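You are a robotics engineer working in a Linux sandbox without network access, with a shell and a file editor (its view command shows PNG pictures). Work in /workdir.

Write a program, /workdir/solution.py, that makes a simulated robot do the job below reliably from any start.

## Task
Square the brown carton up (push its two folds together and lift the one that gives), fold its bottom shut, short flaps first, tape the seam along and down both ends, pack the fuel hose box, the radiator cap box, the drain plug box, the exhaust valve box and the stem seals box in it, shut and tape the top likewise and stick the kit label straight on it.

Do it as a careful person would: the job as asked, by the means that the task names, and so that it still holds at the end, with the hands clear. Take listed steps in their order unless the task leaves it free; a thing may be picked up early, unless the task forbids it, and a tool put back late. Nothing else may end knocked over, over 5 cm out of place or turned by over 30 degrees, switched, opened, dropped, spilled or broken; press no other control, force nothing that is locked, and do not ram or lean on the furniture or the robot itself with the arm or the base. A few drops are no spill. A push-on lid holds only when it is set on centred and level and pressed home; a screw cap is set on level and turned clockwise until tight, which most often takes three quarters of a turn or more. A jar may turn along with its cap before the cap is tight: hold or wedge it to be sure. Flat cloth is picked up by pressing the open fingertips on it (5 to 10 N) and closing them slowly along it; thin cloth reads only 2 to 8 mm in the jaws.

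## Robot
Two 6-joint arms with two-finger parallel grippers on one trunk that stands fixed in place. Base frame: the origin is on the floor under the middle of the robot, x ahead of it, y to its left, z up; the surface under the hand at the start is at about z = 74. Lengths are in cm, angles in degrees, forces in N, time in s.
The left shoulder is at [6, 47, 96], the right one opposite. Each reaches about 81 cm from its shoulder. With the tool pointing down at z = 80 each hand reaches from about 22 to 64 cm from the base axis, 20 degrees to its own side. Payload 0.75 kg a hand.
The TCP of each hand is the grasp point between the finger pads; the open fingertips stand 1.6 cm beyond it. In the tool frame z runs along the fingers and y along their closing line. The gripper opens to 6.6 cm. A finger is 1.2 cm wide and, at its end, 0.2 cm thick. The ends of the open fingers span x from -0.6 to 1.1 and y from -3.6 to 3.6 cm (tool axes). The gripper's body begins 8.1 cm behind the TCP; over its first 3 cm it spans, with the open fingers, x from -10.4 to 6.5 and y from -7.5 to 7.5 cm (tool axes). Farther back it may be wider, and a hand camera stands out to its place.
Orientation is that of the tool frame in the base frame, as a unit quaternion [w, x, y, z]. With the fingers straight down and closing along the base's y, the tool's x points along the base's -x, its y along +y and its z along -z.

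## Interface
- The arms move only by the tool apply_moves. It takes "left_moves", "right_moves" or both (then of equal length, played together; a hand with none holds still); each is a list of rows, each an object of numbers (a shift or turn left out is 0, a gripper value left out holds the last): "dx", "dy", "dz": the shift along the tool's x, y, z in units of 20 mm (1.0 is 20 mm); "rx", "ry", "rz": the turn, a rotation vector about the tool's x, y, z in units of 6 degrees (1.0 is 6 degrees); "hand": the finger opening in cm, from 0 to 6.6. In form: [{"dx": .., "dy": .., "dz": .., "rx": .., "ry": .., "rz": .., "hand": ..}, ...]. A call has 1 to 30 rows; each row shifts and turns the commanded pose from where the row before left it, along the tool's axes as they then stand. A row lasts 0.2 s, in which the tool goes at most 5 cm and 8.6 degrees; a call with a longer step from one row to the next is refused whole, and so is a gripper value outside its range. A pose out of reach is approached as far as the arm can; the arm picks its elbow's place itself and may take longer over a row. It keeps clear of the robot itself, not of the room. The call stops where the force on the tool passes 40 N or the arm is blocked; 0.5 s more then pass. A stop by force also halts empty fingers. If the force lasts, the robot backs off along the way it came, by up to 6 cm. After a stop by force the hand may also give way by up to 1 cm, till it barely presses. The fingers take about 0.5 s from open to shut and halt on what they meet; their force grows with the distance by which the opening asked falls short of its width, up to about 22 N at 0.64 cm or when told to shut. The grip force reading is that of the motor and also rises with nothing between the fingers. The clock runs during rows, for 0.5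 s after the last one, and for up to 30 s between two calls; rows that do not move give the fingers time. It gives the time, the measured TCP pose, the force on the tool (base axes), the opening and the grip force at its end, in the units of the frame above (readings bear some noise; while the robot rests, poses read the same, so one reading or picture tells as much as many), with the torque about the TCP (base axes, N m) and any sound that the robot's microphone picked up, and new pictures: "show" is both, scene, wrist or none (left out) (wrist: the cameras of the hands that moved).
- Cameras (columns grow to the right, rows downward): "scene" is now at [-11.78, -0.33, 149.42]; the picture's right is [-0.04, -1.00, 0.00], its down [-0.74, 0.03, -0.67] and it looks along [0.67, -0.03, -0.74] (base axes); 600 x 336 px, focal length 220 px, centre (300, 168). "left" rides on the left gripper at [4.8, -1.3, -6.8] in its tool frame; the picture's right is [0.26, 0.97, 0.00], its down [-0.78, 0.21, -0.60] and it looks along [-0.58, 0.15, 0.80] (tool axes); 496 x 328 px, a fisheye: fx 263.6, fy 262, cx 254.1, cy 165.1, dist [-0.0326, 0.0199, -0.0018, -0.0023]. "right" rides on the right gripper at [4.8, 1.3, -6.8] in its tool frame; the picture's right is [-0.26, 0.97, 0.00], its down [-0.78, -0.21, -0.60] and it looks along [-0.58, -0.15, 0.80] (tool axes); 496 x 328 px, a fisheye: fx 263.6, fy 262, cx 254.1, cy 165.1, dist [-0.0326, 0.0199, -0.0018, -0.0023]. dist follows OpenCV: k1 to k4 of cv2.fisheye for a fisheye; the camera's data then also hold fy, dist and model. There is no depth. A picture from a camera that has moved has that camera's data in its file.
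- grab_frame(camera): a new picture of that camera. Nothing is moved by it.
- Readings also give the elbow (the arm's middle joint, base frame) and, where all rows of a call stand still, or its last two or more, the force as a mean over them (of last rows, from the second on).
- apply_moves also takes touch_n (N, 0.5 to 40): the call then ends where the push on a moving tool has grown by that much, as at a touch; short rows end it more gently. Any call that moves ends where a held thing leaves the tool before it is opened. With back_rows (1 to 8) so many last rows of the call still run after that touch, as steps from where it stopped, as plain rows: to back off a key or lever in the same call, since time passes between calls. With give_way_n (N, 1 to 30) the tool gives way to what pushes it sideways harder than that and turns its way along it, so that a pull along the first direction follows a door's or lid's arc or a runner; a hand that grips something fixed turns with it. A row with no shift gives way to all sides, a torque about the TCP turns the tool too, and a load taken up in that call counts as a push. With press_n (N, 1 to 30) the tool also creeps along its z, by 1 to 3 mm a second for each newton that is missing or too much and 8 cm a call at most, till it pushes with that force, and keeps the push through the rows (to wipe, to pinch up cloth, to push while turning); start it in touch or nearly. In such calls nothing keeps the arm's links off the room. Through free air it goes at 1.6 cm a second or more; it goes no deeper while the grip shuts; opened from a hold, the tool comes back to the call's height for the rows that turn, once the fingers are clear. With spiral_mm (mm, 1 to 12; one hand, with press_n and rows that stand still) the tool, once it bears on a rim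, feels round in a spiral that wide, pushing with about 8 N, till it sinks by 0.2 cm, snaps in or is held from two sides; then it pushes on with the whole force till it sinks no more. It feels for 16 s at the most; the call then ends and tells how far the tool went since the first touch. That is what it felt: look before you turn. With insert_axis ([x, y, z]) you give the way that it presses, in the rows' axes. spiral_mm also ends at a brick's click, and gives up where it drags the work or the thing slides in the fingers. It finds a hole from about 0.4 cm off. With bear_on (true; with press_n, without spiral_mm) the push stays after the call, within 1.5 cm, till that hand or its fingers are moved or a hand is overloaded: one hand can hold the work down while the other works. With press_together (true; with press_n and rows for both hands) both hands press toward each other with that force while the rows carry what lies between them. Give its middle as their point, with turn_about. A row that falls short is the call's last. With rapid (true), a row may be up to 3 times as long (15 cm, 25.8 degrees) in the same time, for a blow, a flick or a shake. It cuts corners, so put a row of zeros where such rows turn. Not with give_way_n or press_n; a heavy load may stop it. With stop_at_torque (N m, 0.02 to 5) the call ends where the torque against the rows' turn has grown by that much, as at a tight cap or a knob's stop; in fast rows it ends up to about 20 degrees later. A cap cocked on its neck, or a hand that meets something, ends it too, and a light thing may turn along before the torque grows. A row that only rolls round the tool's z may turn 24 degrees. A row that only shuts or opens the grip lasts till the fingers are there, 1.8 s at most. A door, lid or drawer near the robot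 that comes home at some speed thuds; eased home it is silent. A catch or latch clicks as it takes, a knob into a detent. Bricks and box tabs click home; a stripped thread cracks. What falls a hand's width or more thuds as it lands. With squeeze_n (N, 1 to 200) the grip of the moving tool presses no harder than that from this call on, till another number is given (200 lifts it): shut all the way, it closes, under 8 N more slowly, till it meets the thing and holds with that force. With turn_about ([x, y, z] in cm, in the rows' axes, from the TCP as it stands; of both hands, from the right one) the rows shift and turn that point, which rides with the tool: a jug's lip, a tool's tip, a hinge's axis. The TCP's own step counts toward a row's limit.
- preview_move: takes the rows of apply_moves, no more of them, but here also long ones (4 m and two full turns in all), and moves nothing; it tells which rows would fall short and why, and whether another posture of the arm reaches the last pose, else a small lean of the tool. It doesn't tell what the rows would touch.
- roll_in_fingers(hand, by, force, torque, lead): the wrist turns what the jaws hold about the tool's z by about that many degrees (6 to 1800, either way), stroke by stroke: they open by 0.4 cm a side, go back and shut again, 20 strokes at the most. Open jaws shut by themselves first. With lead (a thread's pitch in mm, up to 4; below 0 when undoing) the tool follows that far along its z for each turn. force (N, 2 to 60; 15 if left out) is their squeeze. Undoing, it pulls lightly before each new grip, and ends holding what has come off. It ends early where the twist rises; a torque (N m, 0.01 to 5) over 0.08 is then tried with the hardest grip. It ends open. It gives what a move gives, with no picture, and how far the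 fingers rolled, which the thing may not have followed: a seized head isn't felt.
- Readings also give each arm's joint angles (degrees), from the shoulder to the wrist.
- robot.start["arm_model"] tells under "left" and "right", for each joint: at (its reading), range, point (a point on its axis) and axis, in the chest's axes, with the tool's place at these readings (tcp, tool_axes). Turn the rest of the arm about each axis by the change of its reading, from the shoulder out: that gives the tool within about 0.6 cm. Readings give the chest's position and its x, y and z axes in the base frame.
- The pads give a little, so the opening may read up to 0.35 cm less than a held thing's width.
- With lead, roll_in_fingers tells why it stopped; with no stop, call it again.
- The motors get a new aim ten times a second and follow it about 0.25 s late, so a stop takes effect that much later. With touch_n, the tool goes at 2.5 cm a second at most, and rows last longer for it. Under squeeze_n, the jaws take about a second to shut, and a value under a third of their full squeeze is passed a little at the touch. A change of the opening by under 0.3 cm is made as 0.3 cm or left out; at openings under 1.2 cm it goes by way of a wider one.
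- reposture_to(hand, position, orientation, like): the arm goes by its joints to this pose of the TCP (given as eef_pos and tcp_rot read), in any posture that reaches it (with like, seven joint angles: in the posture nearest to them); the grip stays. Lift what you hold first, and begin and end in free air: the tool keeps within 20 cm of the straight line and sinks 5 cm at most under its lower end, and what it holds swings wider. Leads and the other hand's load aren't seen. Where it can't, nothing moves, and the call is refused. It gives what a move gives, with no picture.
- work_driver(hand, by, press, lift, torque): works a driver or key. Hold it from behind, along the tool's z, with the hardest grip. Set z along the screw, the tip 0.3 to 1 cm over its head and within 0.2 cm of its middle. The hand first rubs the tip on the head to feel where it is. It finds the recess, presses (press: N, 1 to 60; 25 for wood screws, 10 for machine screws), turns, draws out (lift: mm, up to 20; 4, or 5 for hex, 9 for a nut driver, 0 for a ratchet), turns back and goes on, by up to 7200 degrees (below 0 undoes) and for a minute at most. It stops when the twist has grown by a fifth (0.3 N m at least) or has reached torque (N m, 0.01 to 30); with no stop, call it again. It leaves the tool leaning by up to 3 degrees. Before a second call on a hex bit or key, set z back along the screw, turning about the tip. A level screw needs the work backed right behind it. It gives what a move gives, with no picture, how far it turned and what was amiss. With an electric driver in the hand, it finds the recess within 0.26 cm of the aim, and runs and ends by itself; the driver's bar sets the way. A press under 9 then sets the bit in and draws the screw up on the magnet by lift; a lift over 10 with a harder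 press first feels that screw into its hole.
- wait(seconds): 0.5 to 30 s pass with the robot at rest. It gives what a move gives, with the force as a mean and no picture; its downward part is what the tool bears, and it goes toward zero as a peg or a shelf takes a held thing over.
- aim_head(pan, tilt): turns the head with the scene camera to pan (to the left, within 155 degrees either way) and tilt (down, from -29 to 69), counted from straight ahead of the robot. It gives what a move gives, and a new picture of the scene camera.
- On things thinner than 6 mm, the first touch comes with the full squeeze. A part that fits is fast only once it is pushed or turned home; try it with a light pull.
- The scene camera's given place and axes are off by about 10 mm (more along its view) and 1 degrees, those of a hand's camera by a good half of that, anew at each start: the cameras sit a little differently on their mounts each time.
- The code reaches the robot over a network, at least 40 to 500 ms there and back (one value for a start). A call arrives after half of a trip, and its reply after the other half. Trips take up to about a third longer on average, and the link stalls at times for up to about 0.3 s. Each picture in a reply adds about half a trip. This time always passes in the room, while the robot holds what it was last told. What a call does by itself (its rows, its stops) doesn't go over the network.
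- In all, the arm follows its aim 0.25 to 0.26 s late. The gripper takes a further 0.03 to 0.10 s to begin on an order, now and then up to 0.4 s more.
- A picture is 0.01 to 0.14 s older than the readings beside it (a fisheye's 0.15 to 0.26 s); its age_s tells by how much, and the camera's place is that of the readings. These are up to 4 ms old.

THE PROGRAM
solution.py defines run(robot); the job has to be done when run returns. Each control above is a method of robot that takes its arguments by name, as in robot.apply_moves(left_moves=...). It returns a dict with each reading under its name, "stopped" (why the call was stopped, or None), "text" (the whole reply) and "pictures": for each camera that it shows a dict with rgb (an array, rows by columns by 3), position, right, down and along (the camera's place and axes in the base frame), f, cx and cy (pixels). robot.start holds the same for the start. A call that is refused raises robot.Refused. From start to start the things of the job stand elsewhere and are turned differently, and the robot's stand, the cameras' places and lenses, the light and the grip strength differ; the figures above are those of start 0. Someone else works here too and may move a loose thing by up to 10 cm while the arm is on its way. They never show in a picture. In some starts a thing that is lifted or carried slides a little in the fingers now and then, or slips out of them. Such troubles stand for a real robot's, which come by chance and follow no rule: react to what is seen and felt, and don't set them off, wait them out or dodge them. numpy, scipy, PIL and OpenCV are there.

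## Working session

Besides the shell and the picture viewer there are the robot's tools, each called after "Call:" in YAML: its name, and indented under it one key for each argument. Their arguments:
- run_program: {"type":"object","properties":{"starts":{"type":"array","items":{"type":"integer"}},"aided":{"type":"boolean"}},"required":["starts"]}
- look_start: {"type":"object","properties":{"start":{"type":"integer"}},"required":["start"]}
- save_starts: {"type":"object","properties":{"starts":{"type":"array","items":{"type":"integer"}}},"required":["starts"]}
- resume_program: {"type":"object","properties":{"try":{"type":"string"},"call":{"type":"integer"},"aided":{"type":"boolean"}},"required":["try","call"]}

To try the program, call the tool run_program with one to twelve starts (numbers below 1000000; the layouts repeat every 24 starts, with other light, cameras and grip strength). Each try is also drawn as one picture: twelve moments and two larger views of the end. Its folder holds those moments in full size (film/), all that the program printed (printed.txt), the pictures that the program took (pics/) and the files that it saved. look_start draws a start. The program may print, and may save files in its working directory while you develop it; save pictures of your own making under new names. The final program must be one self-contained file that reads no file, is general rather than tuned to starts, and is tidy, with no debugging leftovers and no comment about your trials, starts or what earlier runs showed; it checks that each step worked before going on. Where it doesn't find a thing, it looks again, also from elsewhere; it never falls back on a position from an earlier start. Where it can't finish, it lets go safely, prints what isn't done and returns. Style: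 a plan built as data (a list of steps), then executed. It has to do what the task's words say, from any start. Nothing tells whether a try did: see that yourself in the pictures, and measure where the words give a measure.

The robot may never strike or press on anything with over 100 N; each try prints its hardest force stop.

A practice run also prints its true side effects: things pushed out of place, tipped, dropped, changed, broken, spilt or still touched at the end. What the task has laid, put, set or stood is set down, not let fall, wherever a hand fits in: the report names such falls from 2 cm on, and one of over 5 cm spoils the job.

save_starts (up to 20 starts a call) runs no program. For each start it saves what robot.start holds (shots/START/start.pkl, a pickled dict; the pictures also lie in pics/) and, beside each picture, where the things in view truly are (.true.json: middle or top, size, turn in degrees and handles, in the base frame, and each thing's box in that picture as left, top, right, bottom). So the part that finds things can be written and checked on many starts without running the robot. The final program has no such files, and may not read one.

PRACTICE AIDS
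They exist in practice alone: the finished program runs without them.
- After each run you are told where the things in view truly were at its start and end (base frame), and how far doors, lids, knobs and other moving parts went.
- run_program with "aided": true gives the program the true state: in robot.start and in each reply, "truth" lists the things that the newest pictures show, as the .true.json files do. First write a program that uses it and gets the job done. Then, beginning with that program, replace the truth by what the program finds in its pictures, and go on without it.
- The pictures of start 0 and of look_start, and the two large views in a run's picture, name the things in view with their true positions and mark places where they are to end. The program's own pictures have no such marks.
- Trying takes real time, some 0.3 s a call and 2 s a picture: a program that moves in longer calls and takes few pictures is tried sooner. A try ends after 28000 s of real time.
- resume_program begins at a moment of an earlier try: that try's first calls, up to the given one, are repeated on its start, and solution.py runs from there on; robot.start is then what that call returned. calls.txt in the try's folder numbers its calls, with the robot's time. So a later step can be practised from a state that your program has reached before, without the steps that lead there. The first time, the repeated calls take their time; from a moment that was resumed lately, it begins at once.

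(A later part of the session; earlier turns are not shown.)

```bash
cd /workdir && cat src/core.py src/carton.py
```

```text
import re
from collections import namedtuple
from functools import partial
from itertools import product

import numpy as np
import cv2
from scipy import ndimage
from scipy.spatial import ConvexHull
from scipy.spatial.transform import Rotation

X, Y, Z = np.eye(3)
TABLE = 74.0
HANDS = ('left', 'right')
CAMERAS = ('scene', *HANDS)


class Trouble(Exception):
    """A step did not work."""


def require(fact, complaint):
    if not fact:
        raise Trouble(complaint)


# ---------------------------------------------------------------- geometry

def vec(*v):
    return np.array(v, float)


def unit(v):
    v = np.asarray(v, float)
    return v / np.linalg.norm(v, axis=-1, keepdims=True)


def sin(deg):
    return np.sin(np.radians(deg))


def cos(deg):
    return np.cos(np.radians(deg))


def heading(v):
    return np.degrees(np.arctan2(v[1], v[0]))


def wrap(deg, period=360):
    return (deg + period / 2) % period - period / 2


def rot(axis, deg):
    return Rotation.from_rotvec(unit(axis) * np.radians(deg)).as_matrix()


def turn_vector(R):
    return np.degrees(Rotation.from_matrix(R).as_rotvec())


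def turn_matrix(v):
    return Rotation.from_rotvec(np.radians(v)).as_matrix()


def frame(z, x=None, y=None):
    """The rotation with this z axis whose x (or y) axis is nearest to the one given."""
    z = unit(z)
    if x is None:
        x = np.cross(y, z)
    x = unit(np.asarray(x, float) - z * np.dot(x, z))
    return np.column_stack([x, np.cross(z, x), z])


class Pose:
    """A rigid transform: pose @ pose composes, pose @ points maps points."""

    def __init__(self, p=(0, 0, 0), R=np.eye(3)):
        self.p, self.R = np.array(p, float), np.array(R, float)

    def __matmul__(self, other):
        if isinstance(other, Pose):
            return Pose(self.p + self.R @ other.p, self.R @ other.R)
        return np.asarray(other, float) @ self.R.T + self.p

    def __add__(self, shift):
        return Pose(self.p + shift, self.R)

    def inv(self):
        return Pose(-self.R.T @ self.p, self.R.T)

    def back(self, distance):
        return self + -distance * self.R[:, 2]

    def turned(self, axis, deg, about=None):
        about = self.p if about is None else np.asarray(about, float)
        R = rot(axis, deg)
        return Pose(about + R @ (self.p - about), R @ self.R)

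    def toward(self, other, share):
        turn = turn_vector(self.R.T @ other.R)
        return Pose(self.p + share * (other.p - self.p), self.R @ turn_matrix(share * turn))

    def gap(self, other):
        return np.linalg.norm(self.p - other.p), np.linalg.norm(turn_vector(self.R.T @ other.R))


DOWN = frame(-Z, x=-X)
TIP = 1.6


def tip_at(point, R):
    """The TCP pose that has the fingertips at this point."""
    return Pose(point, R).back(TIP)


# ---------------------------------------------------------------- arms

SHOULDER = {'left': vec(6, 47, 96), 'right': vec(6, -47, 96)}
MIRROR = {'left': -1, 'right': 1}
UPPER_ARM, FOREARM, WRIST_TO_TCP, CRANK = 30.585, 30.0, 19.98, 11.227
JOINT_RANGE = np.array([[-175, 175], [-104, 70], [16, 178], [-175, 175], [-105, 126], [-175, 175]], float)


def joints_for(hand, pose, near=None):
    """The six joint angles for a TCP pose (wrist posture nearest to `near`), or None."""
    wrist = pose.back(WRIST_TO_TCP).p - SHOULDER[hand]
    d = np.linalg.norm(wrist)
    if not 8 < d < UPPER_ARM + FOREARM:
        return None
    swing = heading(wrist)
    lean = heading((wrist[2], np.hypot(*wrist[:2])))
    upper = lean - CRANK - np.degrees(np.arccos((UPPER_ARM**2 + d * d - FOREARM**2) / (2 * UPPER_ARM * d)))
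    fore = lean + np.degrees(np.arccos((FOREARM**2 + d * d - UPPER_ARM**2) / (2 * FOREARM * d)))
    M = (rot(Z, swing) @ rot(Y, fore)).T @ pose.R
    roll, bend, spin = heading(M[:, 2]), np.degrees(np.arccos(np.clip(M[2, 2], -1, 1))), heading((-M[2, 0], M[2, 1]))
    m = MIRROR[hand]
    q = vec(m * swing, upper, fore - upper, m * roll, bend, m * spin)
    if near is not None and abs(wrap(q[3] - near[3])) > 90:
        q[3:] = wrap(q[3] + 180), -bend, wrap(q[5] + 180)
    if near is not None:
        q[[3, 5]] = near[[3, 5]] + wrap(q[[3, 5]] - near[[3, 5]])
    return q


def pose_for(hand, q):
    """The TCP pose at these joint angles."""
    m = MIRROR[hand]
    swing = rot(Z, m * q[0])
    fore = swing @ rot(Y, q[1] + q[2])
    wrist = SHOULDER[hand] + UPPER_ARM * swing @ rot(Y, q[1] + CRANK) @ Z + FOREARM * fore @ Z
    return Pose(wrist, fore @ rot(Z, m * q[3]) @ rot(Y, q[4]) @ rot(Z, m * q[5])).back(-WRIST_TO_TCP)


def swing(hand, start, goal, steps=12):
    """The poses on the way from start to goal when all joints turn evenly."""
    a, b = (joints_for(hand, within_reach(hand, pose)) for pose in (start, goal))
    if a is None or b is None:
        raise Trouble(f'the {hand} hand cannot reach {np.round(goal.p)}')
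    return [pose_for(hand, a + (b - a) * (i + 1) / steps) for i in range(steps)]


def within_reach(hand, pose):
    """The pose, leant about the fingertips as far as it takes to keep the elbow bent."""
    tips = pose.back(-TIP).p
    for lean in range(35):
        leant = pose.turned(np.cross(pose.R[:, 2], tips - SHOULDER[hand]), lean, tips)
        if np.linalg.norm(leant.back(WRIST_TO_TCP).p - SHOULDER[hand]) < 59.5 and joints_for(hand, leant)[1] < 66:
            if lean: LEANS.append((hand, lean))
            return leant
    return pose


def joint_room(q):
    """How many degrees the joints stay off their nearest limit."""
    return -99.0 if q is None else float(min((q - JOINT_RANGE[:, 0]).min(), (JOINT_RANGE[:, 1] - q).min()))


def in_step(paths, shift, turn):
    """Cuts the hands' paths into equally many short steps; wide turns go the way that suits the wrist's joints."""
    steps = {hand: [] for hand in paths}
    for leg in range(1, max(map(len, paths.values()))):
        ends = {hand: (path[min(leg, len(path)) - 1], path[min(leg, len(path) - 1)]) for hand, path in paths.items()}
        count = max(1, int(np.ceil((np.array([a.gap(b) for a, b in ends.values()]) / (shift, turn)).max() - 1e-6)))
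        for hand, (a, b) in ends.items():
            line = [a.toward(b, (i + 1) / count) for i in range(count)]
            turns = swing(hand, a, b, count) if a.gap(b)[1] > 25 else line
            steps[hand] += [Pose(at.p, turned.R) for at, turned in zip(line, turns)]
    return steps


def sag_and_friction(hand, q, load):
    """Per joint, in degrees: how far gravity bends it off its command, and how far friction holds it back."""
    m = MIRROR[hand]
    fore = rot(Z, m * q[0]) @ rot(Y, q[1] + q[2])
    tool = pose_for(hand, q).R[:, 2]
    levers = vec(sin(q[1] + CRANK), sin(q[1] + q[2]), tool @ rot(Z, m * q[0]) @ X)
    shoulder = levers @ (vec(1.13, 0.68, 0.29) + load * vec(0.29, 0.29, 0.19))
    elbow = levers @ (vec(0, 0.44, 0) + load * vec(0, 0.29, 0.19))
    droop = np.cross(Z, tool)
    sag = vec(0, shoulder, elbow, 0.4 * m * droop @ fore[:, 2], 0.13 * droop @ fore @ rot(Z, m * q[3]) @ Y, 0)
    return sag, vec(0.15, 0.35 + 0.48 * abs(shoulder), 0.1 + 0.8 * abs(elbow), 0.15, 0.15, 0.15)


class Rig:
    """The robot, driven by absolute poses; the commands lead the soft joints by their sag and friction."""

    def __init__(self, robot):
        self.robot, self.reply = robot, robot.start
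        self.load = dict.fromkeys(HANDS, 0.0)
        self.zero = {hand: np.zeros(6) for hand in HANDS}
        self.heard = ''
        self.aim = {hand: self.pose(hand) for hand in HANDS}
        self.sent = dict(self.aim)
        self.lead = {hand: np.zeros(6) for hand in HANDS}

    def rebase(self):
        """Commands both hands anew to where they stand."""
        for hand in HANDS:
            try:
                self.anchor(hand, self.pose(hand), self.joints(hand))
            except self.robot.Refused:
                self.aim[hand], self.sent[hand] = self.pose(hand), self.correction(hand).inv() @ self.pose(hand)

    def correction(self, hand):
        """The motion from where the motors read the hand to where it is."""
        return pose_for(hand, self.joints(hand)) @ pose_for(hand, self.joints(hand) - self.zero[hand]).inv()

    def pose(self, hand):
        w, x, y, z = self.reply[hand + '_tcp_rot']
        return self.correction(hand) @ Pose(self.reply[hand + '_eef_pos'], Rotation.from_quat([x, y, z, w]).as_matrix())

    def joints(self, hand):
        return np.delete(self.reply[hand + '_joint angles'], 2) + self.zero[hand]

    def force(self, hand):
        return np.array(self.reply[hand + '_force'])

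    def opening(self, hand):
        return self.reply[hand + '_gripper_width']

    def lag(self, hand):
        """By how much something holds the hand back from its aim."""
        return self.pose(hand).p - self.aim[hand].p

    def anchor(self, hand, pose, near=None):
        """Goes to a pose in free air by an absolute command, from which later rows count."""
        q = joints_for(hand, pose, near) - self.zero[hand]
        sent = pose_for(hand, q - sag_and_friction(hand, q, self.load[hand])[0])
        x, y, z, w = Rotation.from_matrix(sent.R).as_quat()
        self.reply = self.robot.reposture_to(hand=hand, position=sent.p.tolist(), orientation=[w, x, y, z],
                                             like=np.insert(q, 2, 0).tolist())
        self.aim[hand], self.sent[hand], self.lead[hand] = pose, sent, np.zeros(6)

    def _command(self, hand, track):
        """The commands that make the hand follow a track of poses."""
        q, commands = joints_for(hand, self.aim[hand], self.joints(hand)), []
        for pose in track:
            before, q = q, joints_for(hand, pose, q)
            if joint_room(q) < 2:
                raise Trouble(f'the {hand} hand cannot reach {np.round(pose.p)} {q}')
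            sag, friction = sag_and_friction(hand, q, self.load[hand])
            self.lead[hand] = np.clip(self.lead[hand] + (q - before) / 0.25, -1, 1)
            commands.append(pose_for(hand, q - self.zero[hand] - sag + friction * self.lead[hand]))
        return commands

    def move(self, paths, speed=15.0, spin=35.0, grip=None, rest=0, **options):
        """Leads each hand of `paths` through its poses, in step; tells whether it got to the end."""
        paths = {hand: [self.aim[hand]] + [within_reach(hand, pose) for pose in np.atleast_1d(path)] for hand, path in paths.items()}
        tracks = in_step(paths, 0.2 * speed, 0.2 * spin)
        commands = in_step({hand: [self.sent[hand]] + self._command(hand, tracks[hand]) for hand in paths}, 4.8, 8.3)
        rows = {}
        for hand, poses in commands.items():
            poses = [self.sent[hand]] + poses + poses[-1:] * rest
            rows[hand] = [self._row(a.inv() @ b, (grip or {}).get(hand)) for a, b in zip(poses, poses[1:])]
            self.aim[hand], self.sent[hand] = paths[hand][-1], poses[-1]
        self.heard = ''
        for first in range(0, len(poses) - 1, 30):
            self.reply = self.robot.apply_moves(**{hand + '_moves': rows[hand][first:first + 30] for hand in rows}, **options)
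            self.heard += ' '.join(line for line in self.reply['text'].splitlines() if line.startswith('heard'))
            stop = self.reply['stopped'] or ('out of reach' if 'out of reach' in self.reply['text'] else '')
            if stop:
                aims = dict(self.aim)
                self.rebase()
                require('left the tool' in stop or 'touch_n' in options, f'a move was stopped: {stop}')
                if 'touch_n' in options:
                    return False
                done = (first + int(re.search(r'row (\d+)', stop)[1])) / len(poses)
                onward = {hand: track[int(done * len(track)):] for hand, track in tracks.items()}
                return self.move(aims | onward, speed=speed, spin=spin, grip=grip, rest=rest, **options)
        return True

    def press(self, poses, depth, limit, strain):
        """Moves the hands to poses(depth), deeper and deeper till they are held back by `strain`; returns the depth."""
        while True:
            self.move(poses(depth), speed=5)
            held = np.mean([self.lag(hand) @ (pose.p - poses(depth + 1)[hand].p) for hand, pose in poses(depth).items()])
            if held > strain - 0.15 or depth >= limit:
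                return depth
            depth = min(limit, depth + strain + 0.15 - max(held, 0))

    @staticmethod
    def _row(step, opening):
        row = dict(zip(('dx', 'dy', 'dz', 'rx', 'ry', 'rz'), map(float, [*step.p / 2, *turn_vector(step.R) / 6])))
        return row if opening is None else {**row, 'hand': float(opening)}

    def grip(self, openings, **options):
        return self.move({hand: self.aim[hand] for hand in openings}, grip=openings, rest=1, **options)


# ---------------------------------------------------------------- the carton

LENGTH, WIDTH, CARD, FLAP = 24.0, 17.0, 0.35, 8.6
WALLS = ('front', 'right', 'back', 'left')
PAIRS = {'long': ('front', 'back'), 'short': ('left', 'right')}
DECK = 5.08
HINGE_HEIGHT = {'front': DECK, 'back': DECK, 'right': 4.7, 'left': 4.7}
ENDS = {'bottom': -1, 'top': 1}


class Carton:
    """Own axes: x toward the left wall, y from front to back, z from bottom to top; origin in the middle."""

    def __init__(self, pose, square=90.0, flaps=None):
        self.pose, self.square = pose, square
        self.flaps = {(wall, end): 0.0 for wall in WALLS for end in ENDS} | (flaps or {})

    def wall(self, name):
        """Own-axes middle, direction along, outward normal and length of a wall."""
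        side = vec(-cos(self.square), sin(self.square), 0)
        middle, along, length = {'front': (-side * WIDTH / 2, X, LENGTH), 'back': (side * WIDTH / 2, -X, LENGTH),
                                 'left': (X * LENGTH / 2, side, WIDTH), 'right': (-X * LENGTH / 2, -side, WIDTH)}[name]
        out = vec(along[1], -along[0], 0)
        return middle + out * CARD / 2, along, out, length

    def flap(self, name, end):
        """Own-axes middle of the hinge, direction along it, direction to the free edge and length of a flap."""
        middle, along, out, length = self.wall(name)
        angle = self.flaps[name, end]
        return middle + Z * ENDS[end] * HINGE_HEIGHT[name], along, Z * ENDS[end] * cos(angle) - out * sin(angle), length - 0.45

    def blocks(self):
        panels = []
        for name in WALLS:
            middle, along, out, length = self.wall(name)
            panels.append([middle, along * (length + 0.2) / 2, Z * HINGE_HEIGHT[name], out * CARD / 2])
            for end in ENDS:
                hinge, _, way, breadth = self.flap(name, end)
                face = out * way[2] - Z * (way @ out)
                panels.append([hinge + way * FLAP / 2, along * breadth / 2, way * FLAP / 2, face * CARD / 2])
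        return placed(self.pose, np.array(panels))

    @property
    def end(self):
        """The end that is up."""
        return 'top' if self.pose.R[2, 2] > 0 else 'bottom'

    @property
    def stands(self):
        return bool(abs(self.pose.R[2, 2]) > 0.7)

    def upper(self, kind):
        return [self.flaps[wall, self.end] for wall in PAIRS[kind]]

    def long_wall(self, hand):
        """The long wall on this hand's side."""
        return 'front' if (hand == 'left') == (self.end == 'top') else 'back'

    def folded(self, angles):
        return Carton(self.pose, self.square, self.flaps | {(wall, self.end): angle for wall, angle in angles.items()})

    def varied(self, values):
        """The carton slid, turned, skewed and with its upper flaps folded by these values, resting on the table."""
        carton = self.folded({wall: self.flaps[wall, self.end] + more for wall, more in zip(WALLS, values[4:])})
        carton.pose, carton.square = self.pose.turned(Z, values[2]) + (*values[:2], 0), self.square + values[3]
        heights = carton.blocks()[:, :, 2]
        carton.pose.p[2] += TABLE - min(heights[:, 0] - np.abs(heights[:, 1:]).sum(1))
        return carton

    def carried(self, motion):
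        """The carton after a rigid motion; opposite walls are alike, so the left one is kept on the left."""
        pose = motion @ self.pose
        if pose.R[:, 0] @ vec(-1, 1, 0) > -0.1:
            return Carton(pose, self.square, self.flaps)
        opposite = dict(zip(WALLS, WALLS[2:] + WALLS[:2]))
        return Carton(pose @ Pose(R=rot(Z, 180)), self.square, {(opposite[wall], end): angle for (wall, end), angle in self.flaps.items()})
```

```bash
cd /workdir && sed -n 1,420p src/steps.py
```

```text
# ---------------------------------------------------------------- the steps

BOXES = {'fuel hose box': (10, 4.5, 4), 'radiator cap box': (6.2, 5.5, 4), 'drain plug box': (9, 4.8, 2.6),
         'exhaust valve box': (10.5, 2.8, 2.8), 'stem seals box': (6, 4.5, 2.2)}
PACKING = {'drain plug box': (7.3, 0, 12), 'exhaust valve box': (-3.4, 0, -3), 'fuel hose box': (1.5, 0, 0),
           'radiator cap box': (7.5, 2.6, 6), 'stem seals box': (1.0, 4, 0)}
SIDE = {'left': 1, 'right': -1}
OPEN = 6.6
PARKED = {hand: Pose([22, 64 * s, 102], rot(Z, 30 * s) @ DOWN) for hand, s in SIDE.items()}
READY = {hand: Pose([32, 32 * s, 102], DOWN) for hand, s in SIDE.items()}
GAZES = [(0, 57), (20, 62), (-20, 52)]
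LOOKOUTS = [(75, 40, 65, -30, 85, -5), (25, 25, 80, 30, 75, -90), (35, -5, 130, 25, 25, -100),
            (40, 0, 140, 125, 30, 10), (20, 30, 90, 65, 80, 45), (60, 10, 95, 0, 25, 130)]


def both(value):
    return dict.fromkeys(HANDS, value)


def leaning(toward, tilt, camera=-1):
    """The tool pointing down and `toward` a level direction, its camera under it (-1) or over it (1)."""
    return frame(toward * sin(tilt) - Z * cos(tilt), x=camera * (toward * cos(tilt) + Z * sin(tilt)))


class Job:
    """The robot and what it knows about the things on the table."""

    def __init__(self, robot):
        self.rig = Rig(robot)
        self.eyes = Eyes(self.rig)
        self.carton, self.boxes, self.gun, self.label = None, dict.fromkeys(BOXES), None, None
        self.site = self.bench = self.hold = None

    def search(self, what, look):
        """What look() finds with the head, which turns elsewhere if need be."""
        for pan, tilt in GAZES:
            if (pan, tilt) != GAZES[0]:
                self.rig.robot.aim_head(pan=pan, tilt=tilt)
            found = look()
            if (pan, tilt) != GAZES[0]:
                self.rig.robot.aim_head(pan=GAZES[0][0], tilt=GAZES[0][1])
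            if found:
                return found
        raise Trouble(f'{what} is not to be seen')

    def see_boxes(self):
        self.boxes = self.search('a box', lambda: self.eyes.boxes(list(self.boxes)))

    def see_gun(self):
        self.gun = self.search('the tape gun', self.eyes.gun)

    def see_label(self):
        self.label = self.search('the label', self.eyes.label)

    def see_carton(self, expected=None):
        self.carton = self.eyes.carton(expected or self.carton)
        return self.carton

    def approach(self, poses, **options):
        """Brings the hands to poses(carton), anew whenever the carton is then seen elsewhere."""
        for _ in range(3):
            before = self.carton.pose
            self.rig.move(poses(self.carton), **options)
            shift, turn = self.see_carton().pose.gap(before)
            if shift < 1.5 and turn < 6:
                break
        return self.carton


def survey(job):
    rig, eyes = job.rig, job.eyes
    rig.robot.aim_head(pan=0, tilt=57)
    for hand in HANDS:
        rig.anchor(hand, READY[hand])
    rig.move(PARKED, speed=22, grip=both(OPEN))
    shots = [('scene', None, eyes.view())]
    for hand in HANDS:
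        rig.move({hand: READY[hand]}, speed=22)
        for q in LOOKOUTS:
            rig.move({hand: swing(hand, rig.aim[hand], pose_for(hand, q))}, speed=22, spin=40, rest=2)
            shots.append((hand, rig.joints(hand), eyes.view(hand)))
        rig.move({hand: swing(hand, rig.aim[hand], READY[hand]) + [PARKED[hand]]}, speed=22, spin=40)
    job.carton = eyes.calibrate(shots)
    rig.rebase()
    job.see_boxes()
    job.see_gun()
    job.see_label()
    job.site = Pose([44, max(job.gun.p[1] + 30, job.label.p[1] + 39, -2), TABLE])
    job.bench = Pose([36, max(job.gun.p[1] + 18, job.label.p[1] + 22, -5), TABLE], rot(Z, 145))


def footing(carton):
    """The level frame on the table under the carton, its y toward the left wall."""
    return Pose([*carton.pose.p[:2], TABLE], rot(Z, heading(carton.pose.R[:, 0]) - 90))


def outside(points, pose, size):
    """How far the nearest of the points lies outside a block (negative inside)."""
    beyond = np.abs(pose.inv() @ points) - np.asarray(size) / 2
    return (np.linalg.norm(np.maximum(beyond, 0), axis=-1) + np.minimum(beyond.max(-1), 0)).min()


def rim(name):
    """Points around a box, just over its foot."""
    length, width, height = BOXES[name]
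    return np.array([(x * length / 2, y * width / 2, 1 - height / 2) for x in np.linspace(-1, 1, 5) for y in (-1, 0, 1)])


FINGERS = np.array([(x * (0.85 + 0.36 * up), y * (3.6 + 0.45 * up), TIP - up)
                    for up in (0, 1.5, 3, 4.5) for x in (-1, 0, 1) for y in (-1, 1)])


def box_grip(job, name):
    """The handiest way to take a box with the left hand, in the box's axes, and how awkward it is."""
    box, (length, width, height) = job.boxes[name], BOXES[name]
    best = np.inf, None
    for flip, shift, tilt, lean, skew in product((0, 180), (0, -length / 5, length / 5), (0, 15, -15, 30, -30, 45, -45),
                                                 (0, 4 * height, -4 * height), (0, 10, -10, 20, -20)):
        cost = abs(shift) / 2 + abs(tilt) / 10 + abs(lean) / 2 + abs(skew) / (OPEN - width)
        if cost < best[0]:
            grip = tip_at([shift, 0, max(-0.4, height / 2 - 2.2)], rot(Z, flip + skew) @ rot(X, lean) @ rot(Y, tilt) @ DOWN)
            q = joints_for('left', box @ grip)
            if joint_room(q) > 5:
                room = min([outside(box @ grip @ FINGERS, job.boxes[other], BOXES[other]) for other in job.boxes if other != name] + [1.2])
                best = min(best, (cost + 8 * (1.2 - room) + abs(q[5]) / 400, grip), key=lambda option: option[0])
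    return best


def take_box(job, name):
    """Lifts a box off the table; returns the grip on it."""
    rig = job.rig
    for _ in range(8):
        cost, grip = box_grip(job, name)
        if cost > 3 and stretch(job.boxes[name]) > 58:
            draw_near(job, name)
        elif hover(job, name, job.boxes[name] @ grip):
            at = job.boxes[name] @ grip
            rig.move({'left': at.back(3.5)}, speed=8)
            rig.move({'left': at}, speed=5)
            rig.grip({'left': 0}, squeeze_n=10)
            rig.move({'left': at + 6 * Z}, speed=10)
            if abs(rig.opening('left') - BOXES[name][1]) < 0.5:
                straight = frame(grip.R[:, 2] * vec(1, 0, 1), y=Y * np.sign(grip.R[1, 1]))
                return Pose(straight @ grip.R.T @ grip.p, straight)
            rig.move({'left': at + 2 * Z}, speed=8)
            look_for_boxes(job)
    raise Trouble(f'the {name} could not be picked up')


def hover(job, name, pose):
    """Looks at a box with the left hand's camera, from behind a pose; tells whether it is where it was taken to be."""
    rig, planned = job.rig, job.boxes[name]
    rig.move({'left': swing('left', rig.aim['left'], pose @ Pose([3, 0, -6]) + 3 * Z)}, grip={'left': OPEN})
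    seen = job.eyes.box(name, planned)
    if seen:
        job.boxes[name] = seen
    else:
        look_for_boxes(job)
    return seen and np.less(seen.gap(planned), (2, 15)).all()


def draw_near(job, name):
    """Drags a box that stands too far off to be gripped toward the left arm, under the fingertips."""
    rig, box = job.rig, job.boxes[name]
    others = [(job.boxes[other], BOXES[other]) for other in job.boxes if other != name] + [(footing(job.carton), (28, 41, 8))]

    def ease(way):
        swept = np.vstack([box @ rim(name) + share * way for share in np.linspace(0.1, 1, 10)])
        return min([outside(swept, *other) for other in others] + [2]) - np.linalg.norm(way) / 10
    ways = [length * rot(Z, turn) @ X for length in range(3, 34, 2) for turn in range(60, 220, 10)]
    way = max((way for way in ways if stretch(box + way) < 56), key=ease)
    finger = tip_at(BOXES[name][2] / 2 * Z - BOXES[name][1] / 6 * unit(way), leaning(unit((box.p - SHOULDER['left']) * (1, 1, 0)), 25))
    if hover(job, name, within_reach('left', finger + box.p)):
        at = within_reach('left', finger + job.boxes[name].p)
        rig.move({'left': at + 2 * Z}, grip={'left': 1.5})
        depth = rig.press(lambda depth: {'left': at + -depth * Z}, 0.3, 1.5, 0.6)
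        rig.move({'left': at + (way - depth * Z)}, speed=6)
        look_for_boxes(job)


def stretch(pose):
    return np.hypot(*(pose.p - SHOULDER['left'])[:2])


def free_spot(job, name, grip, border):
    """The nearest place left of the border where a box can stand apart from the others."""
    spots = [Pose([x, y, TABLE + BOXES[name][2] / 2], rot(Z, yaw))
             for x in range(28, 62, 2) for y in range(34, 72, 2) for yaw in (0, 90, 180, 270)]
    spots.sort(key=lambda spot: -spot.p[1] + 0.3 * spot.p[0] + spot.gap(job.boxes[name])[1] / 30)
    for apart in (4.5, 3.5, 2.5):
        for spot in spots:
            edge = spot @ rim(name)
            if (edge[:, 1].min() > border and job.eyes.on_table(edge).min() > 3 and stretch(spot) < 56
                    and all(outside(edge, job.boxes[other], BOXES[other]) > apart for other in job.boxes if other != name)
                    and joint_room(joints_for('left', spot @ grip)) > 15):
                return spot
    raise Trouble(f'there is no room on the table for the {name}')


def make_room(job):
    rig = job.rig
    border = max(job.site.p[1] + 27, 33)
    for _ in range(12):
        cost = {name: box_grip(job, name)[0] for name in job.boxes}
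        astray = [name for name, box in job.boxes.items()
                  if (box @ rim(name))[:, 1].min() < border - 1.5 or stretch(box) > 58 or cost[name] > 3]
        if not astray:
            return rig.move(READY, speed=22)
        name = min(astray, key=cost.get)
        grip = take_box(job, name)
        at = free_spot(job, name, grip, border) @ grip
        rig.move({'left': swing('left', rig.aim['left'], at + 8 * Z) + [at + 2 * Z]})
        rig.move({'left': at}, speed=5)
        rig.grip({'left': OPEN})
        look_for_boxes(job)
    raise Trouble('the boxes are still in the way')


def slide_flat(job):
    rig = job.rig
    for _ in range(3):
        here = footing(job.approach(lambda carton: on_flat(footing(carton), 9), grip=both(OPEN)))
        depth = rig.press(lambda depth: on_flat(here, -depth), -0.5, 1.5, 1)
        rig.move(on_flat(job.site, -depth), speed=6, spin=15)
        rig.move(on_flat(job.site, 12))
        job.carton.pose = job.site @ here.inv() @ job.carton.pose
        shift, turn = footing(job.see_carton()).gap(job.site)
        if shift < 3 and turn < 8:
            return
    raise Trouble('the flat carton does not slide')


def lying(ground, square):
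    """The carton on its front wall, opened this far from lying flat around `ground`."""
    return Carton(ground @ Pose([0, WIDTH / 2 * (1 - cos(square)), WIDTH / 2 * sin(square) + CARD], frame(X, x=Y)), square)


def break_open(job):
    """Pushes the flat carton's two folds together and lifts the right one."""
    rig = job.rig
    for tilt in (36, 42, 30, 38):
        ground = footing(job.approach(lambda carton: at_folds(footing(carton) + 9 * Z, tilt, 0, -2),
                                      grip={'left': OPEN, 'right': 3.5}, squeeze_n=200))
        hands = partial(at_folds, ground, tilt)
        push = -2.0
        rig.move(hands(0, push), speed=8)
        for _ in range(4):
            strain = (rig.lag('left') - rig.lag('right')) @ ground.R[:, 1]
            if strain < 1.7:
                push += 2.6 - 1.1 * strain
                rig.move(hands(0, push), speed=4)
        rig.move(through([hands(angle, push - ease) for angle, ease in [(5, 0), (10, 0), (18, 0.5), (30, 1.3), (45, 1.8), (60, 2)]]), speed=4)
        opened = job.see_carton([lying(ground, 60), lying(ground, 2)]).square > 30
        if opened:
            rig.move(through([hands(angle, push - 2.3) for angle in (75, 88, 98)]), speed=5)
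        back = (85, 70, 55, 40, 25, 20) if opened else (40, 20, 5)
        rig.move(through([hands(angle, push - 3.5) for angle in back] + [hands(back[-1], -3)]), speed=10)
        rig.move({hand: [rig.aim[hand] + vec(0, s, 9), READY[hand]] for hand, s in SIDE.items()})
        if job.see_carton([lying(ground, 29), lying(ground, 2)]).square > 17:
            return
    raise Trouble('the flat carton does not open')


def flap_grips(top, angle, skew=0.0):
    """The hands' poses that hold both upper short flaps at this angle, the walls `skew` off square."""
    grips = {}
    for hand, s in SIDE.items():
        lean = 0 if hand == 'left' else (heading(top.R[:, 0]) % 360 - 90) / 3
        wall = top @ Pose(on_flap(hand, 'short', 0, 0, 0), rot(Z, skew) @ rot(Y, -s * angle))
        grips[hand] = wall @ Pose([0, 0, 7.2], rot(X, -lean) @ frame(-Z, x=Y))
    return grips


def through(stages):
    return {hand: [stage[hand] for stage in stages] for hand in stages[0]}


def stand_up(job):
    """Lifts the lying carton by its upper bottom flap and sets it down on its top flaps."""
    rig = job.rig
    carton = job.approach(lambda carton: {'left': swing('left', rig.aim['left'], on_back_flap(back_hinge(carton), 0, 38) + vec(-2.4, 0, 8))},
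                          grip={'left': OPEN})
    hinge, ground = back_hinge(carton), footing(carton)
    rig.move({'left': [on_back_flap(hinge, 0, 38) + vec(x, 0, 1.2) for x in (-2.4, 1.2)]}, speed=8)
    rig.move({'left': on_back_flap(hinge, 0, 0).turned(ground.R[:, 1], 17, ground @ ((FLAP + DECK) * X))}, speed=8)
    rig.grip({'left': 0}, squeeze_n=200)
    require(holds_card(rig, 'left'), 'the bottom flap was missed')
    rig.move({'left': [on_back_flap(Pose([x, -1, TABLE + z]), rise, rise)
                       for x, z, rise in [(39, 22.5, 30), (40, 24, 60), (42, 21.5, 82), (42, 18.8, 90)]]}, speed=8, spin=25)
    rig.grip({'left': OPEN})
    rig.move({'left': [rig.aim['left'] + vec(0, 6, 5.5), READY['left'] + 6 * Z]})
    job.see_carton(Carton(Pose([36, 1, 87.6], frame(-Z, x=Y)), 47))


def true_up(job):
    rig, over = job.rig, 43
    for _ in range(4):
        top = take_short_flaps(job)
        rig.move(through([flap_grips(top, -8, skew) for skew in (0, over / 2, over, over / 2, 0)]), spin=20)
        let_go_of_flaps(rig)
        skew = job.see_carton(Carton(job.carton.pose)).square - 90
        if abs(skew) < 4:
            return
        over = 43 - skew if skew < 0 else -25
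    raise Trouble('the carton does not stay square')


OUTWARD = {('left', 'short'): X, ('right', 'short'): -X, ('left', 'long'): -Y, ('right', 'long'): Y}


def deck(carton):
    """The level frame between the upper long hinges of the standing carton, its x toward the left hand's end."""
    return Pose(carton.pose.p + HINGE_HEIGHT['front'] * Z, rot(Z, 120 + wrap(heading(carton.pose.R[:, 0]) - 120, 180)))


def on_flap(hand, kind, angle, radius, off=0.5):
    """The point, in the deck's axes, this far from a flap's hinge and off its outer face."""
    out = OUTWARD[hand, kind]
    hinge = out * (LENGTH + CARD) / 2 - CARD * Z if kind == 'short' else out * (WIDTH + CARD) / 2
    return hinge + radius * (Z * cos(angle) - out * sin(angle)) + off * (out * cos(angle) + Z * sin(angle))


def folding_short(hand, angle, off=0.3):
    """The open jaws astride a short wall, the inner finger on its flap."""
    tilt, radius = (np.interp(angle, (-30, 20, 60, 120), stages) for stages in ((38, 35, 30, 12), (7, 6, 5, 4.6)))
    R = rot(Z, 90 + 90 * SIDE[hand]) @ rot(X, -15) @ rot(Y, -tilt) @ frame(-Z, x=Y)
    return tip_at(on_flap(hand, 'short', angle, radius, off) + SIDE[hand] * Y - R[:, 1] * OPEN / 2, R)


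def fold_short_flaps(job, creasing):
    """Folds both in; the `creasing` hands pinch theirs against the wall, so that it stays down."""
    rig = job.rig
    first = min(job.carton.upper('short'))
    rig.move({hand: deck(job.carton) @ folding_short(hand, first, 4) + 6 * Z for hand in HANDS}, grip=both(OPEN))
    top = deck(job.approach(lambda carton: {hand: deck(carton) @ folding_short(hand, first, 4) for hand in HANDS}))
    rig.move({hand: [top @ folding_short(hand, angle) for angle in np.linspace(first, 105, 8)] for hand in HANDS}, speed=8)
    rig.move({hand: [top @ folding_short(hand, 125), top @ tip_at([SIDE[hand] * (LENGTH / 2 - 0.7), SIDE[hand], -4.2], folding_short(hand, 125).R)]
              for hand in creasing}, speed=6)
    rig.grip(dict.fromkeys(creasing, 1.3), squeeze_n=200)
    rig.grip(dict.fromkeys(creasing, OPEN))
    rig.move({hand: [top @ folding_short(hand, angle, 2) for angle in (90, 60, 30)] + [top @ folding_short(hand, 0, 5)] for hand in HANDS})
    job.see_carton(job.carton.folded({wall: 100 if wall in creasing else 57 for wall in HANDS}))


def take_short_flaps(job):
    """Grips both upper short flaps; returns the deck."""
    rig = job.rig

    def grips(carton, back=0):
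        poses = flap_grips(deck(carton), min(-8, np.mean(carton.upper('short'))), carton.pose.R[2, 2] * (90 - carton.square))
        return {hand: pose.back(back) for hand, pose in poses.items()}
    rig.move({hand: pose + 8 * SIDE[hand] * Y for hand, pose in grips(job.carton, 6).items()}, grip=both(OPEN))
    rig.move(grips(job.approach(lambda carton: grips(carton, 6))), speed=10)
    rig.grip(both(0), squeeze_n=200)
    require(all(holds_card(rig, hand) for hand in HANDS), 'the short flaps were missed')
    return deck(job.carton)


def let_go_of_flaps(rig):
    rig.grip(both(OPEN))
    rig.move({hand: rig.aim[hand].back(6) for hand in HANDS})


def turn_for_taping(job):
    rig = job.rig
    shift, turn = (job.bench + (deck(job.see_carton()).p[2] - TABLE) * Z).gap(deck(job.carton))
    if shift < 1.5 and turn < 4:
        return
    here = take_short_flaps(job)
    there = job.bench + (here.p[2] - TABLE) * Z
    rig.move(through([flap_grips(here.toward(there, share), -12) for share in np.linspace(0, 1, 7)]), speed=8, spin=25)
    let_go_of_flaps(rig)
    job.carton.pose = there @ here.inv() @ job.carton.pose
    shift, turn = deck(job.see_carton()).gap(there)
    require(shift < 4 and turn < 15, 'the carton did not follow the hands')


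def folding_long(hand, angle, off=0.5):
    tilt, radius = np.interp(angle, (-40, 10), (55, 42)), np.interp(angle, (-20, 50), (7, 6))
    return tip_at(on_flap(hand, 'long', angle, radius, off), rot(Y, 18 * SIDE[hand]) @ leaning(-OUTWARD[hand, 'long'], tilt))


def astride_seam(y, z):
    return tip_at([6.5, y, z], leaning(-X, 42))


def holding_short(inside, z):
    """The left hand's lower finger lying flat on its short flap, this far in from the wall."""
    R = rot(Y, 60) @ frame(-Z, x=-Y)
    return tip_at(vec(LENGTH / 2 - inside, -4.3, z) + R[:, 1] * OPEN / 2, R)


def gun_grip(pitch):
    """The hand on the tape gun's handle; the gun's axes: origin in the roller, y to the handle, z along the roller."""
    return Pose([3.3, 17.8, 0], frame([0, -cos(pitch), -sin(pitch)], x=[0, -sin(pitch), cos(pitch)]))


def rolling(top, x, z, lean):
    """The gun over the seam, its roller at x and z in the deck's axes, leaning ahead."""
    return top @ Pose([x, 0, z], frame(Y, y=[sin(lean), 0, cos(lean)]))


def take_gun(job):
    rig = job.rig
    for _ in range(4):
        rig.move({'right': swing('right', rig.aim['right'], (job.gun @ gun_grip(55)).back(10) + 8 * Z)
                  + [(job.gun @ gun_grip(55)).back(7)]}, grip={'right': OPEN})
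        seen = job.eyes.near_gun(job.gun)
        if seen and seen.gap(job.gun)[0] < 4:
            job.gun, grip = seen, seen @ gun_grip(55)
            rig.move({'right': [grip.back(5), grip]}, speed=6)
            rig.grip({'right': 0}, squeeze_n=200)
            rig.load['right'] = 1
            rig.move({'right': grip + 20 * Z}, speed=5)
            if holds_gun(rig):
                job.hold = gun_grip(51) + -0.6 * Y
                return rig.move({'right': swing('right', rig.aim['right'], rolling(deck(job.carton), -18, 4, -10) @ job.hold)}, spin=25)
            rig.load['right'] = 0
```

```bash
cd /workdir && sed -n 420,690p src/steps.py
```

```text
            rig.load['right'] = 0
        rig.move({'right': swing('right', rig.aim['right'] + 5 * Z, PARKED['right'])}, grip={'right': OPEN})
        job.see_gun()
    raise Trouble('the tape gun could not be picked up')


def tape_seam(job):
    rig, top = job.rig, deck(job.carton)

    def roll(*stages, speed=5):
        rig.move({'right': [rolling(top, *stage) @ job.hold for stage in stages]}, speed=speed, spin=25)

    def sight():
        require(holds_gun(rig), 'the tape gun slipped out of the hand')
        job.hold = job.eyes.held_gun(job.hold)
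    sight()
    roll((-17, 2, -15), (-16.5, -4.5, -20), speed=8)
    sight()
    roll((-11, -4.5, -20), (-11, -1, -20), (-11.8, 1, -20), (-12.5, 3, -20), (-11.3, 2.8, -3))
    sight()
    roll((-11, 0.7, -3), (-3, 0.7, 0))
    aside = tip_at([0, -6, 0], leaning(Y, 45))
    rig.move({'left': [top @ astride_seam(0, 4), top @ astride_seam(-9, 4), top @ (aside + vec(3, -5, 4))]}, grip={'left': 3})
    rig.move({'left': [top @ aside + 3 * Z, top @ aside + -1.8 * Z]}, speed=6)
    roll((11.5, 0.7, 3), (13, 1.5, 3), (16, 2.2, 10), (17, 2, 58))
    sight()
    roll((15, -1.5, 58), (11.3, -1.5, 58), (11, -5, 58))
    roll((13, -5, 45), (16, -5, 30), (20, -3, 25), (24, 1, 20), (22, 10, 0), speed=7)
    rig.move({'right': rolling(top, -5, 8, 0) @ job.hold + -14 * Y})
    sight()
    rig.move({'left': [rig.aim['left'] + 6 * Z, READY['left']]})
    require(job.eyes.taped(job.see_carton()), 'the tape did not stick all along the seam')


def lay_gun_down(job):
    rig = job.rig
    grip = job.gun @ job.hold
    rig.move({'right': swing('right', rig.aim['right'], grip + 20 * Z) + [grip + 4 * Z]}, speed=12, spin=25)
    rig.move({'right': grip}, speed=3)
    rig.load['right'] = 0
    rig.grip({'right': OPEN})
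    rig.move({'right': [grip.back(8)] + swing('right', grip.back(10) + 8 * Z, PARKED['right'])})
    job.see_gun()
    rig.move({'right': READY['right']}, speed=22)


def on_spit(axle, depth, spin):
    """The shut fingertips pressed this deep into both long walls, and spun this far on their points."""
    return {hand: axle @ tip_at(OUTWARD[hand, 'long'] * (WIDTH / 2 + CARD - depth),
                                rot(Y, roll) @ leaning(-OUTWARD[hand, 'long'], 62) @ rot(Z, SIDE[hand] * (spin - 130)))
            for hand, roll in zip(HANDS, (15, -45))}


def turn_over(job):
    """Lifts the carton between two fingertips, near its open end, so that its weight swings it upright."""
    rig = job.rig

    def axle(carton):
        pose = carton.pose
        return Pose(pose @ (4.3 * Z), rot(Z, 145 + wrap(heading(pose.R[:, 1]) - 55, 180))) @ Pose(1.2 * pose.R[2, 2] * X)
    for _ in range(4):
        here = axle(job.approach(lambda carton: {hand: swing(hand, rig.aim[hand], pose + 6 * Z)
                                                 for hand, pose in on_spit(axle(carton), -6, 0).items()}, grip=both(0)))
        rig.move(on_spit(here, -3, 0))
        depth = rig.press(lambda depth: on_spit(here, depth, 0), 0.5, 3, 1)
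        rig.move(on_spit(here + 13 * Z, depth, 40), speed=4)
        rig.move(through([on_spit(job.bench @ Pose([-3, 0, 21]), depth, spin) for spin in range(60, 150, 20)]), speed=6)
        drop = rig.press(lambda drop: on_spit(job.bench @ Pose([2, 0, -drop]), depth, 140), -11.5, -8, 0.5)
        there = job.bench @ Pose([2, 0, -drop])
        rig.move(on_spit(there, -3, 140), speed=4)
        rig.move({hand: swing(hand, rig.aim[hand].back(4) + 9 * Z, READY[hand]) for hand in HANDS})
        turned = [job.carton.carried(there @ Pose(R=rot(Y, turn)) @ here.inv()) for turn in (180, 90, 0, -90)]
        if job.see_carton(turned).pose.R[2, 2] > 0.7:
            return
    raise Trouble('the carton could not be turned over')


def spreading(hand, kind, angle, off):
    """The open jaws astride a flap, the inner finger this far off its inner face."""
    out = OUTWARD[hand, kind]
    R = rot(X, -15) @ frame(-Z, x=Y) if kind == 'short' else frame(-Z - 0.25 * out, x=X)
    return tip_at(on_flap(hand, kind, angle, 6.3, -off) + OPEN / 2 * R[:, 1] * np.sign(R[:, 1] @ out), R)


def spread_flaps(job, kind):
    rig = job.rig
    for last in (-70, -85):
        first = np.mean(job.carton.upper(kind))
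        top = deck(job.approach(lambda carton: {hand: deck(carton) @ spreading(hand, kind, first, 3) + 7 * Z for hand in HANDS}, grip=both(OPEN)))
        rig.move({hand: [top @ spreading(hand, kind, first, 3)] + [top @ spreading(hand, kind, angle, 0) for angle in np.linspace(first, last, 4)]
                  for hand in HANDS}, speed=8)
        rig.move({hand: [top @ spreading(hand, kind, -30, 2), top @ spreading(hand, kind, -10, 2) + 7 * Z, READY[hand]] for hand in HANDS})
        if max(job.see_carton(job.carton.folded(dict.fromkeys(PAIRS[kind], -29))).upper(kind)) < -17:
            return
    raise Trouble(f'the {kind} flaps do not stay spread')


def pack(job, name):
    rig = job.rig
    x, floor, lean = PACKING[name]
    _, width, height = BOXES[name]
    grip = take_box(job, name)
    del job.boxes[name]
    rig.move({'left': rig.aim['left'] + 14 * Z})
    top = deck(job.see_carton())
    place = top @ Pose([x, 1, floor + height / 2 - 9.5], rot(Z, 90 * np.sign(grip.R[0, 0])))
    at = (place.turned(top.R[:, 1], -lean) + width / 2 * sin(abs(lean)) * Z) @ grip
    over = at + (top.p[2] + 15 - at.p[2]) * Z
    rig.move({'left': swing('left', rig.aim['left'], over)})
    rig.move({'left': at + 3 * Z}, speed=10)
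    rig.move({'left': at}, speed=4)
    require(abs(rig.opening('left') - width) < 0.6, f'the {name} slipped out of the hand')
    rig.grip({'left': min(OPEN, width + 1)})
    rig.move({'left': [at.back(4), over]}, speed=10)
    rig.grip({'left': OPEN})
    require(job.eyes.box(name, place), f'the {name} is not seen in the carton')
    rig.move({'left': swing('left', over, READY['left'])})


LABEL_SPOT = Pose([0, 4.4, 0], rot(Z, 90))


def label_grip(pitch):
    """The hand on the label's free end; the label's axes: origin in its middle, y away from that end."""
    return tip_at([0, -4.1, 0], rot(X, -pitch) @ rot(Z, 15) @ frame(Y, x=-X))


def take_label(job):
    rig = job.rig
    rig.move({'right': PARKED['right']}, speed=22, grip={'right': OPEN})
    job.see_label()
    rig.anchor('right', job.label @ (label_grip(20) + vec(0, -4, 12)), np.zeros(6))
    rig.move({'right': job.label @ (label_grip(36) + vec(0, -4, 3))}, speed=6)
    job.label = job.eyes.near_label(job.label)
    rig.grip({'right': 3.5})
    rig.move({'right': [job.label @ (label_grip(36) + vec(0, back, 1.2)) for back in (-4, -0.5)]}, speed=4)
    rig.grip({'right': 0}, squeeze_n=200)
    rig.move({'right': job.label @ (label_grip(15) + vec(0, 2, 14))}, speed=5)


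def lay_label(job):
    rig = job.rig
    spot = deck(job.see_carton()) @ LABEL_SPOT
    way = [rig.aim['right'].toward(spot @ (label_grip(25) + 11 * Z), share) for share in np.linspace(0, 1, 7)]
    rig.move({'right': way})
    seen = job.eyes.held_label(spot)
    rig.move({'right': [spot @ seen.inv() @ spot @ (label_grip(25) + z * Z) for z in (10, 3.5)]}, speed=4)
    job.eyes.held_label(spot)
    rig.grip({'right': 1.5})
    rig.move({'right': rig.aim['right'] + -4 * spot.R[:, 1]}, speed=3)
    rig.move({'right': way[::-1]})
    rig.anchor('right', READY['right'])


def press_label(job):
    rig = job.rig
    top = deck(job.see_carton())
    label = job.eyes.laid_label(top @ LABEL_SPOT)
    for y in (0, -3.8, 3.8):
        at = tip_at(label @ (y * Y), top.R @ frame(-Z, x=X))
        rig.move({'right': at + 3 * Z}, grip={'right': 3.5})
        rig.press(lambda depth: {'right': at + -depth * Z}, 1, 3, 1.3)
        rig.move({'right': at + 3 * Z})
    rig.move({'right': [rig.aim['right'] + 5 * Z, READY['right']]})
    spot = deck(job.see_carton()) @ LABEL_SPOT
    require(job.eyes.laid_label(spot).gap(spot)[1] < 6, 'the label is askew')


def look_for_boxes(job):
    rig = job.rig
    above = rig.aim['left'] + max(0, 90 - rig.aim['left'].p[2]) * Z
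    rig.move({'left': [above] + swing('left', above, PARKED['left'])}, speed=22, grip={'left': OPEN})
    job.see_boxes()


def on_flat(ground, height):
    return {hand: ground @ tip_at([0, 14 * s, height], leaning(-s * Y, 18)) for hand, s in SIDE.items()}


def at_folds(ground, tilt, angle, push):
    """The left hand stopping one fold of the flat carton, the right one pushing the other, raised to this angle."""
    lean, height = (np.interp(angle, (20, 55, 88), stages) for stages in ((10, 25, 49), (-0.1, 0.8, 1.8)))
    fold = vec(0, push - 3.5 - WIDTH * cos(angle), WIDTH * sin(angle) + np.interp(angle, (50, 80), (-0.2, -1.5)))
    return {'left': ground @ tip_at([0, 21.6, height], leaning(-Y, lean)),
            'right': ground @ tip_at(fold, leaning(Y, np.interp(angle, (60, 95), (tilt, 48))))}


def on_back_flap(hinge, rise, pitch):
    return hinge @ Pose(6.8 * vec(-cos(rise), 0, sin(rise)), frame(rot(Y, pitch) @ rot(Z, -35) @ X, x=Y))


def back_hinge(carton):
    return Pose(carton.pose @ carton.flap('back', 'bottom')[0], footing(carton).R) @ Pose([0, 4.5, -0.2])


def holds_card(rig, hand):
    return 0.1 < rig.opening(hand) < 0.8


def push_long_flaps(job, hands, x):
    rig = job.rig
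    first = min(job.carton.upper('long'))
    top = deck(job.carton) @ Pose(x * X)
    start = {hand: folding_long(hand, first, 4.5) for hand in hands}
    corner = {hand: top @ (start[hand] + (19 * SIDE[hand] - x) * X) for hand in hands}
    rig.move({hand: [corner[hand], top @ start[hand]] for hand in hands}, grip=dict.fromkeys(hands, 3))
    rig.move({hand: [top @ folding_long(hand, angle) for angle in np.linspace(first, 90, 8)] for hand in hands}, speed=8)
    rig.press(lambda depth: {hand: top @ folding_long(hand, 90, -depth) for hand in hands}, 1, 3, 2)
    job.see_carton(job.carton.folded({job.carton.long_wall(hand): 90 for hand in hands}))


def fold_long_bottom_flaps(job):
    push_long_flaps(job, HANDS, 0)


def fold_long_top_flaps(job):
    """The boxes leave no room to crease the left short flap, so it is held till the first long flap covers it."""
    rig, top = job.rig, deck(job.carton)
    rig.move({'left': [top @ holding_short(*at) for at in [(-1, 8), (4, 6), (4.5, 0.5), (4.5, -2.2)]]}, speed=8)
    job.carton = job.carton.folded({'left': 92})
    push_long_flaps(job, ['right'], 3)
    rig.move({'left': [top @ holding_short(*at) for at in [(4.5, 2), (-6, 4)]]})
    push_long_flaps(job, ['left'], 2)


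def hold_seam(job):
    rig, top = job.rig, deck(job.carton)
    rig.move({'left': [top @ folding_long('left', angle, 2) for angle in (90, 65, 40)] + [top @ astride_seam(-2.5, 8)]}, grip={'left': OPEN})
    rig.move({'left': [top @ astride_seam(*at) for at in [(-1.8, 4.5), (-0.4, 2.5), (0, 0.5)]]}, speed=6)
    rig.press(lambda depth: {'left': top @ astride_seam(0, -depth)}, 1, 3, 2.4)
    rig.move({'right': [rig.aim['right'] + vec(0, -12, 10), READY['right']]})
    require(min(job.see_carton().upper('long')) > 70, 'the long flaps are not held shut')


def holds_gun(rig):
    return 1.6 < rig.opening('right') < 3.2


PLAN = [('look over the table', survey),
        ('make room', make_room),
        ('slide the flat carton within reach', slide_flat),
        ('push its folds together', break_open),
        ('stand it on its head', stand_up),
        ('square it up', true_up),
        ('turn it for taping', turn_for_taping),
        ('fold the short bottom flaps', fold_short_flaps, HANDS),
        ('fold the long bottom flaps', fold_long_bottom_flaps),
        ('hold the bottom shut', hold_seam),
        ('take the tape gun', take_gun),
        ('tape the bottom', tape_seam),
        ('lay the tape gun down', lay_gun_down),
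        ('turn the carton over', turn_over),
        ('spread the long top flaps', spread_flaps, 'long'),
        ('spread the short top flaps', spread_flaps, 'short'),
        *[(f'pack the {name}', pack, name) for name in PACKING],
        ('turn it for taping again', turn_for_taping),
        ('fold the short top flaps', fold_short_flaps, ['right']),
        ('fold the long top flaps', fold_long_top_flaps),
        ('hold the top shut', hold_seam),
        ('take the tape gun again', take_gun),
        ('tape the top', tape_seam),
        ('put the tape gun back', lay_gun_down),
        ('take the label', take_label),
        ('lay the label on', lay_label),
        ('press the label down', press_label)]
```

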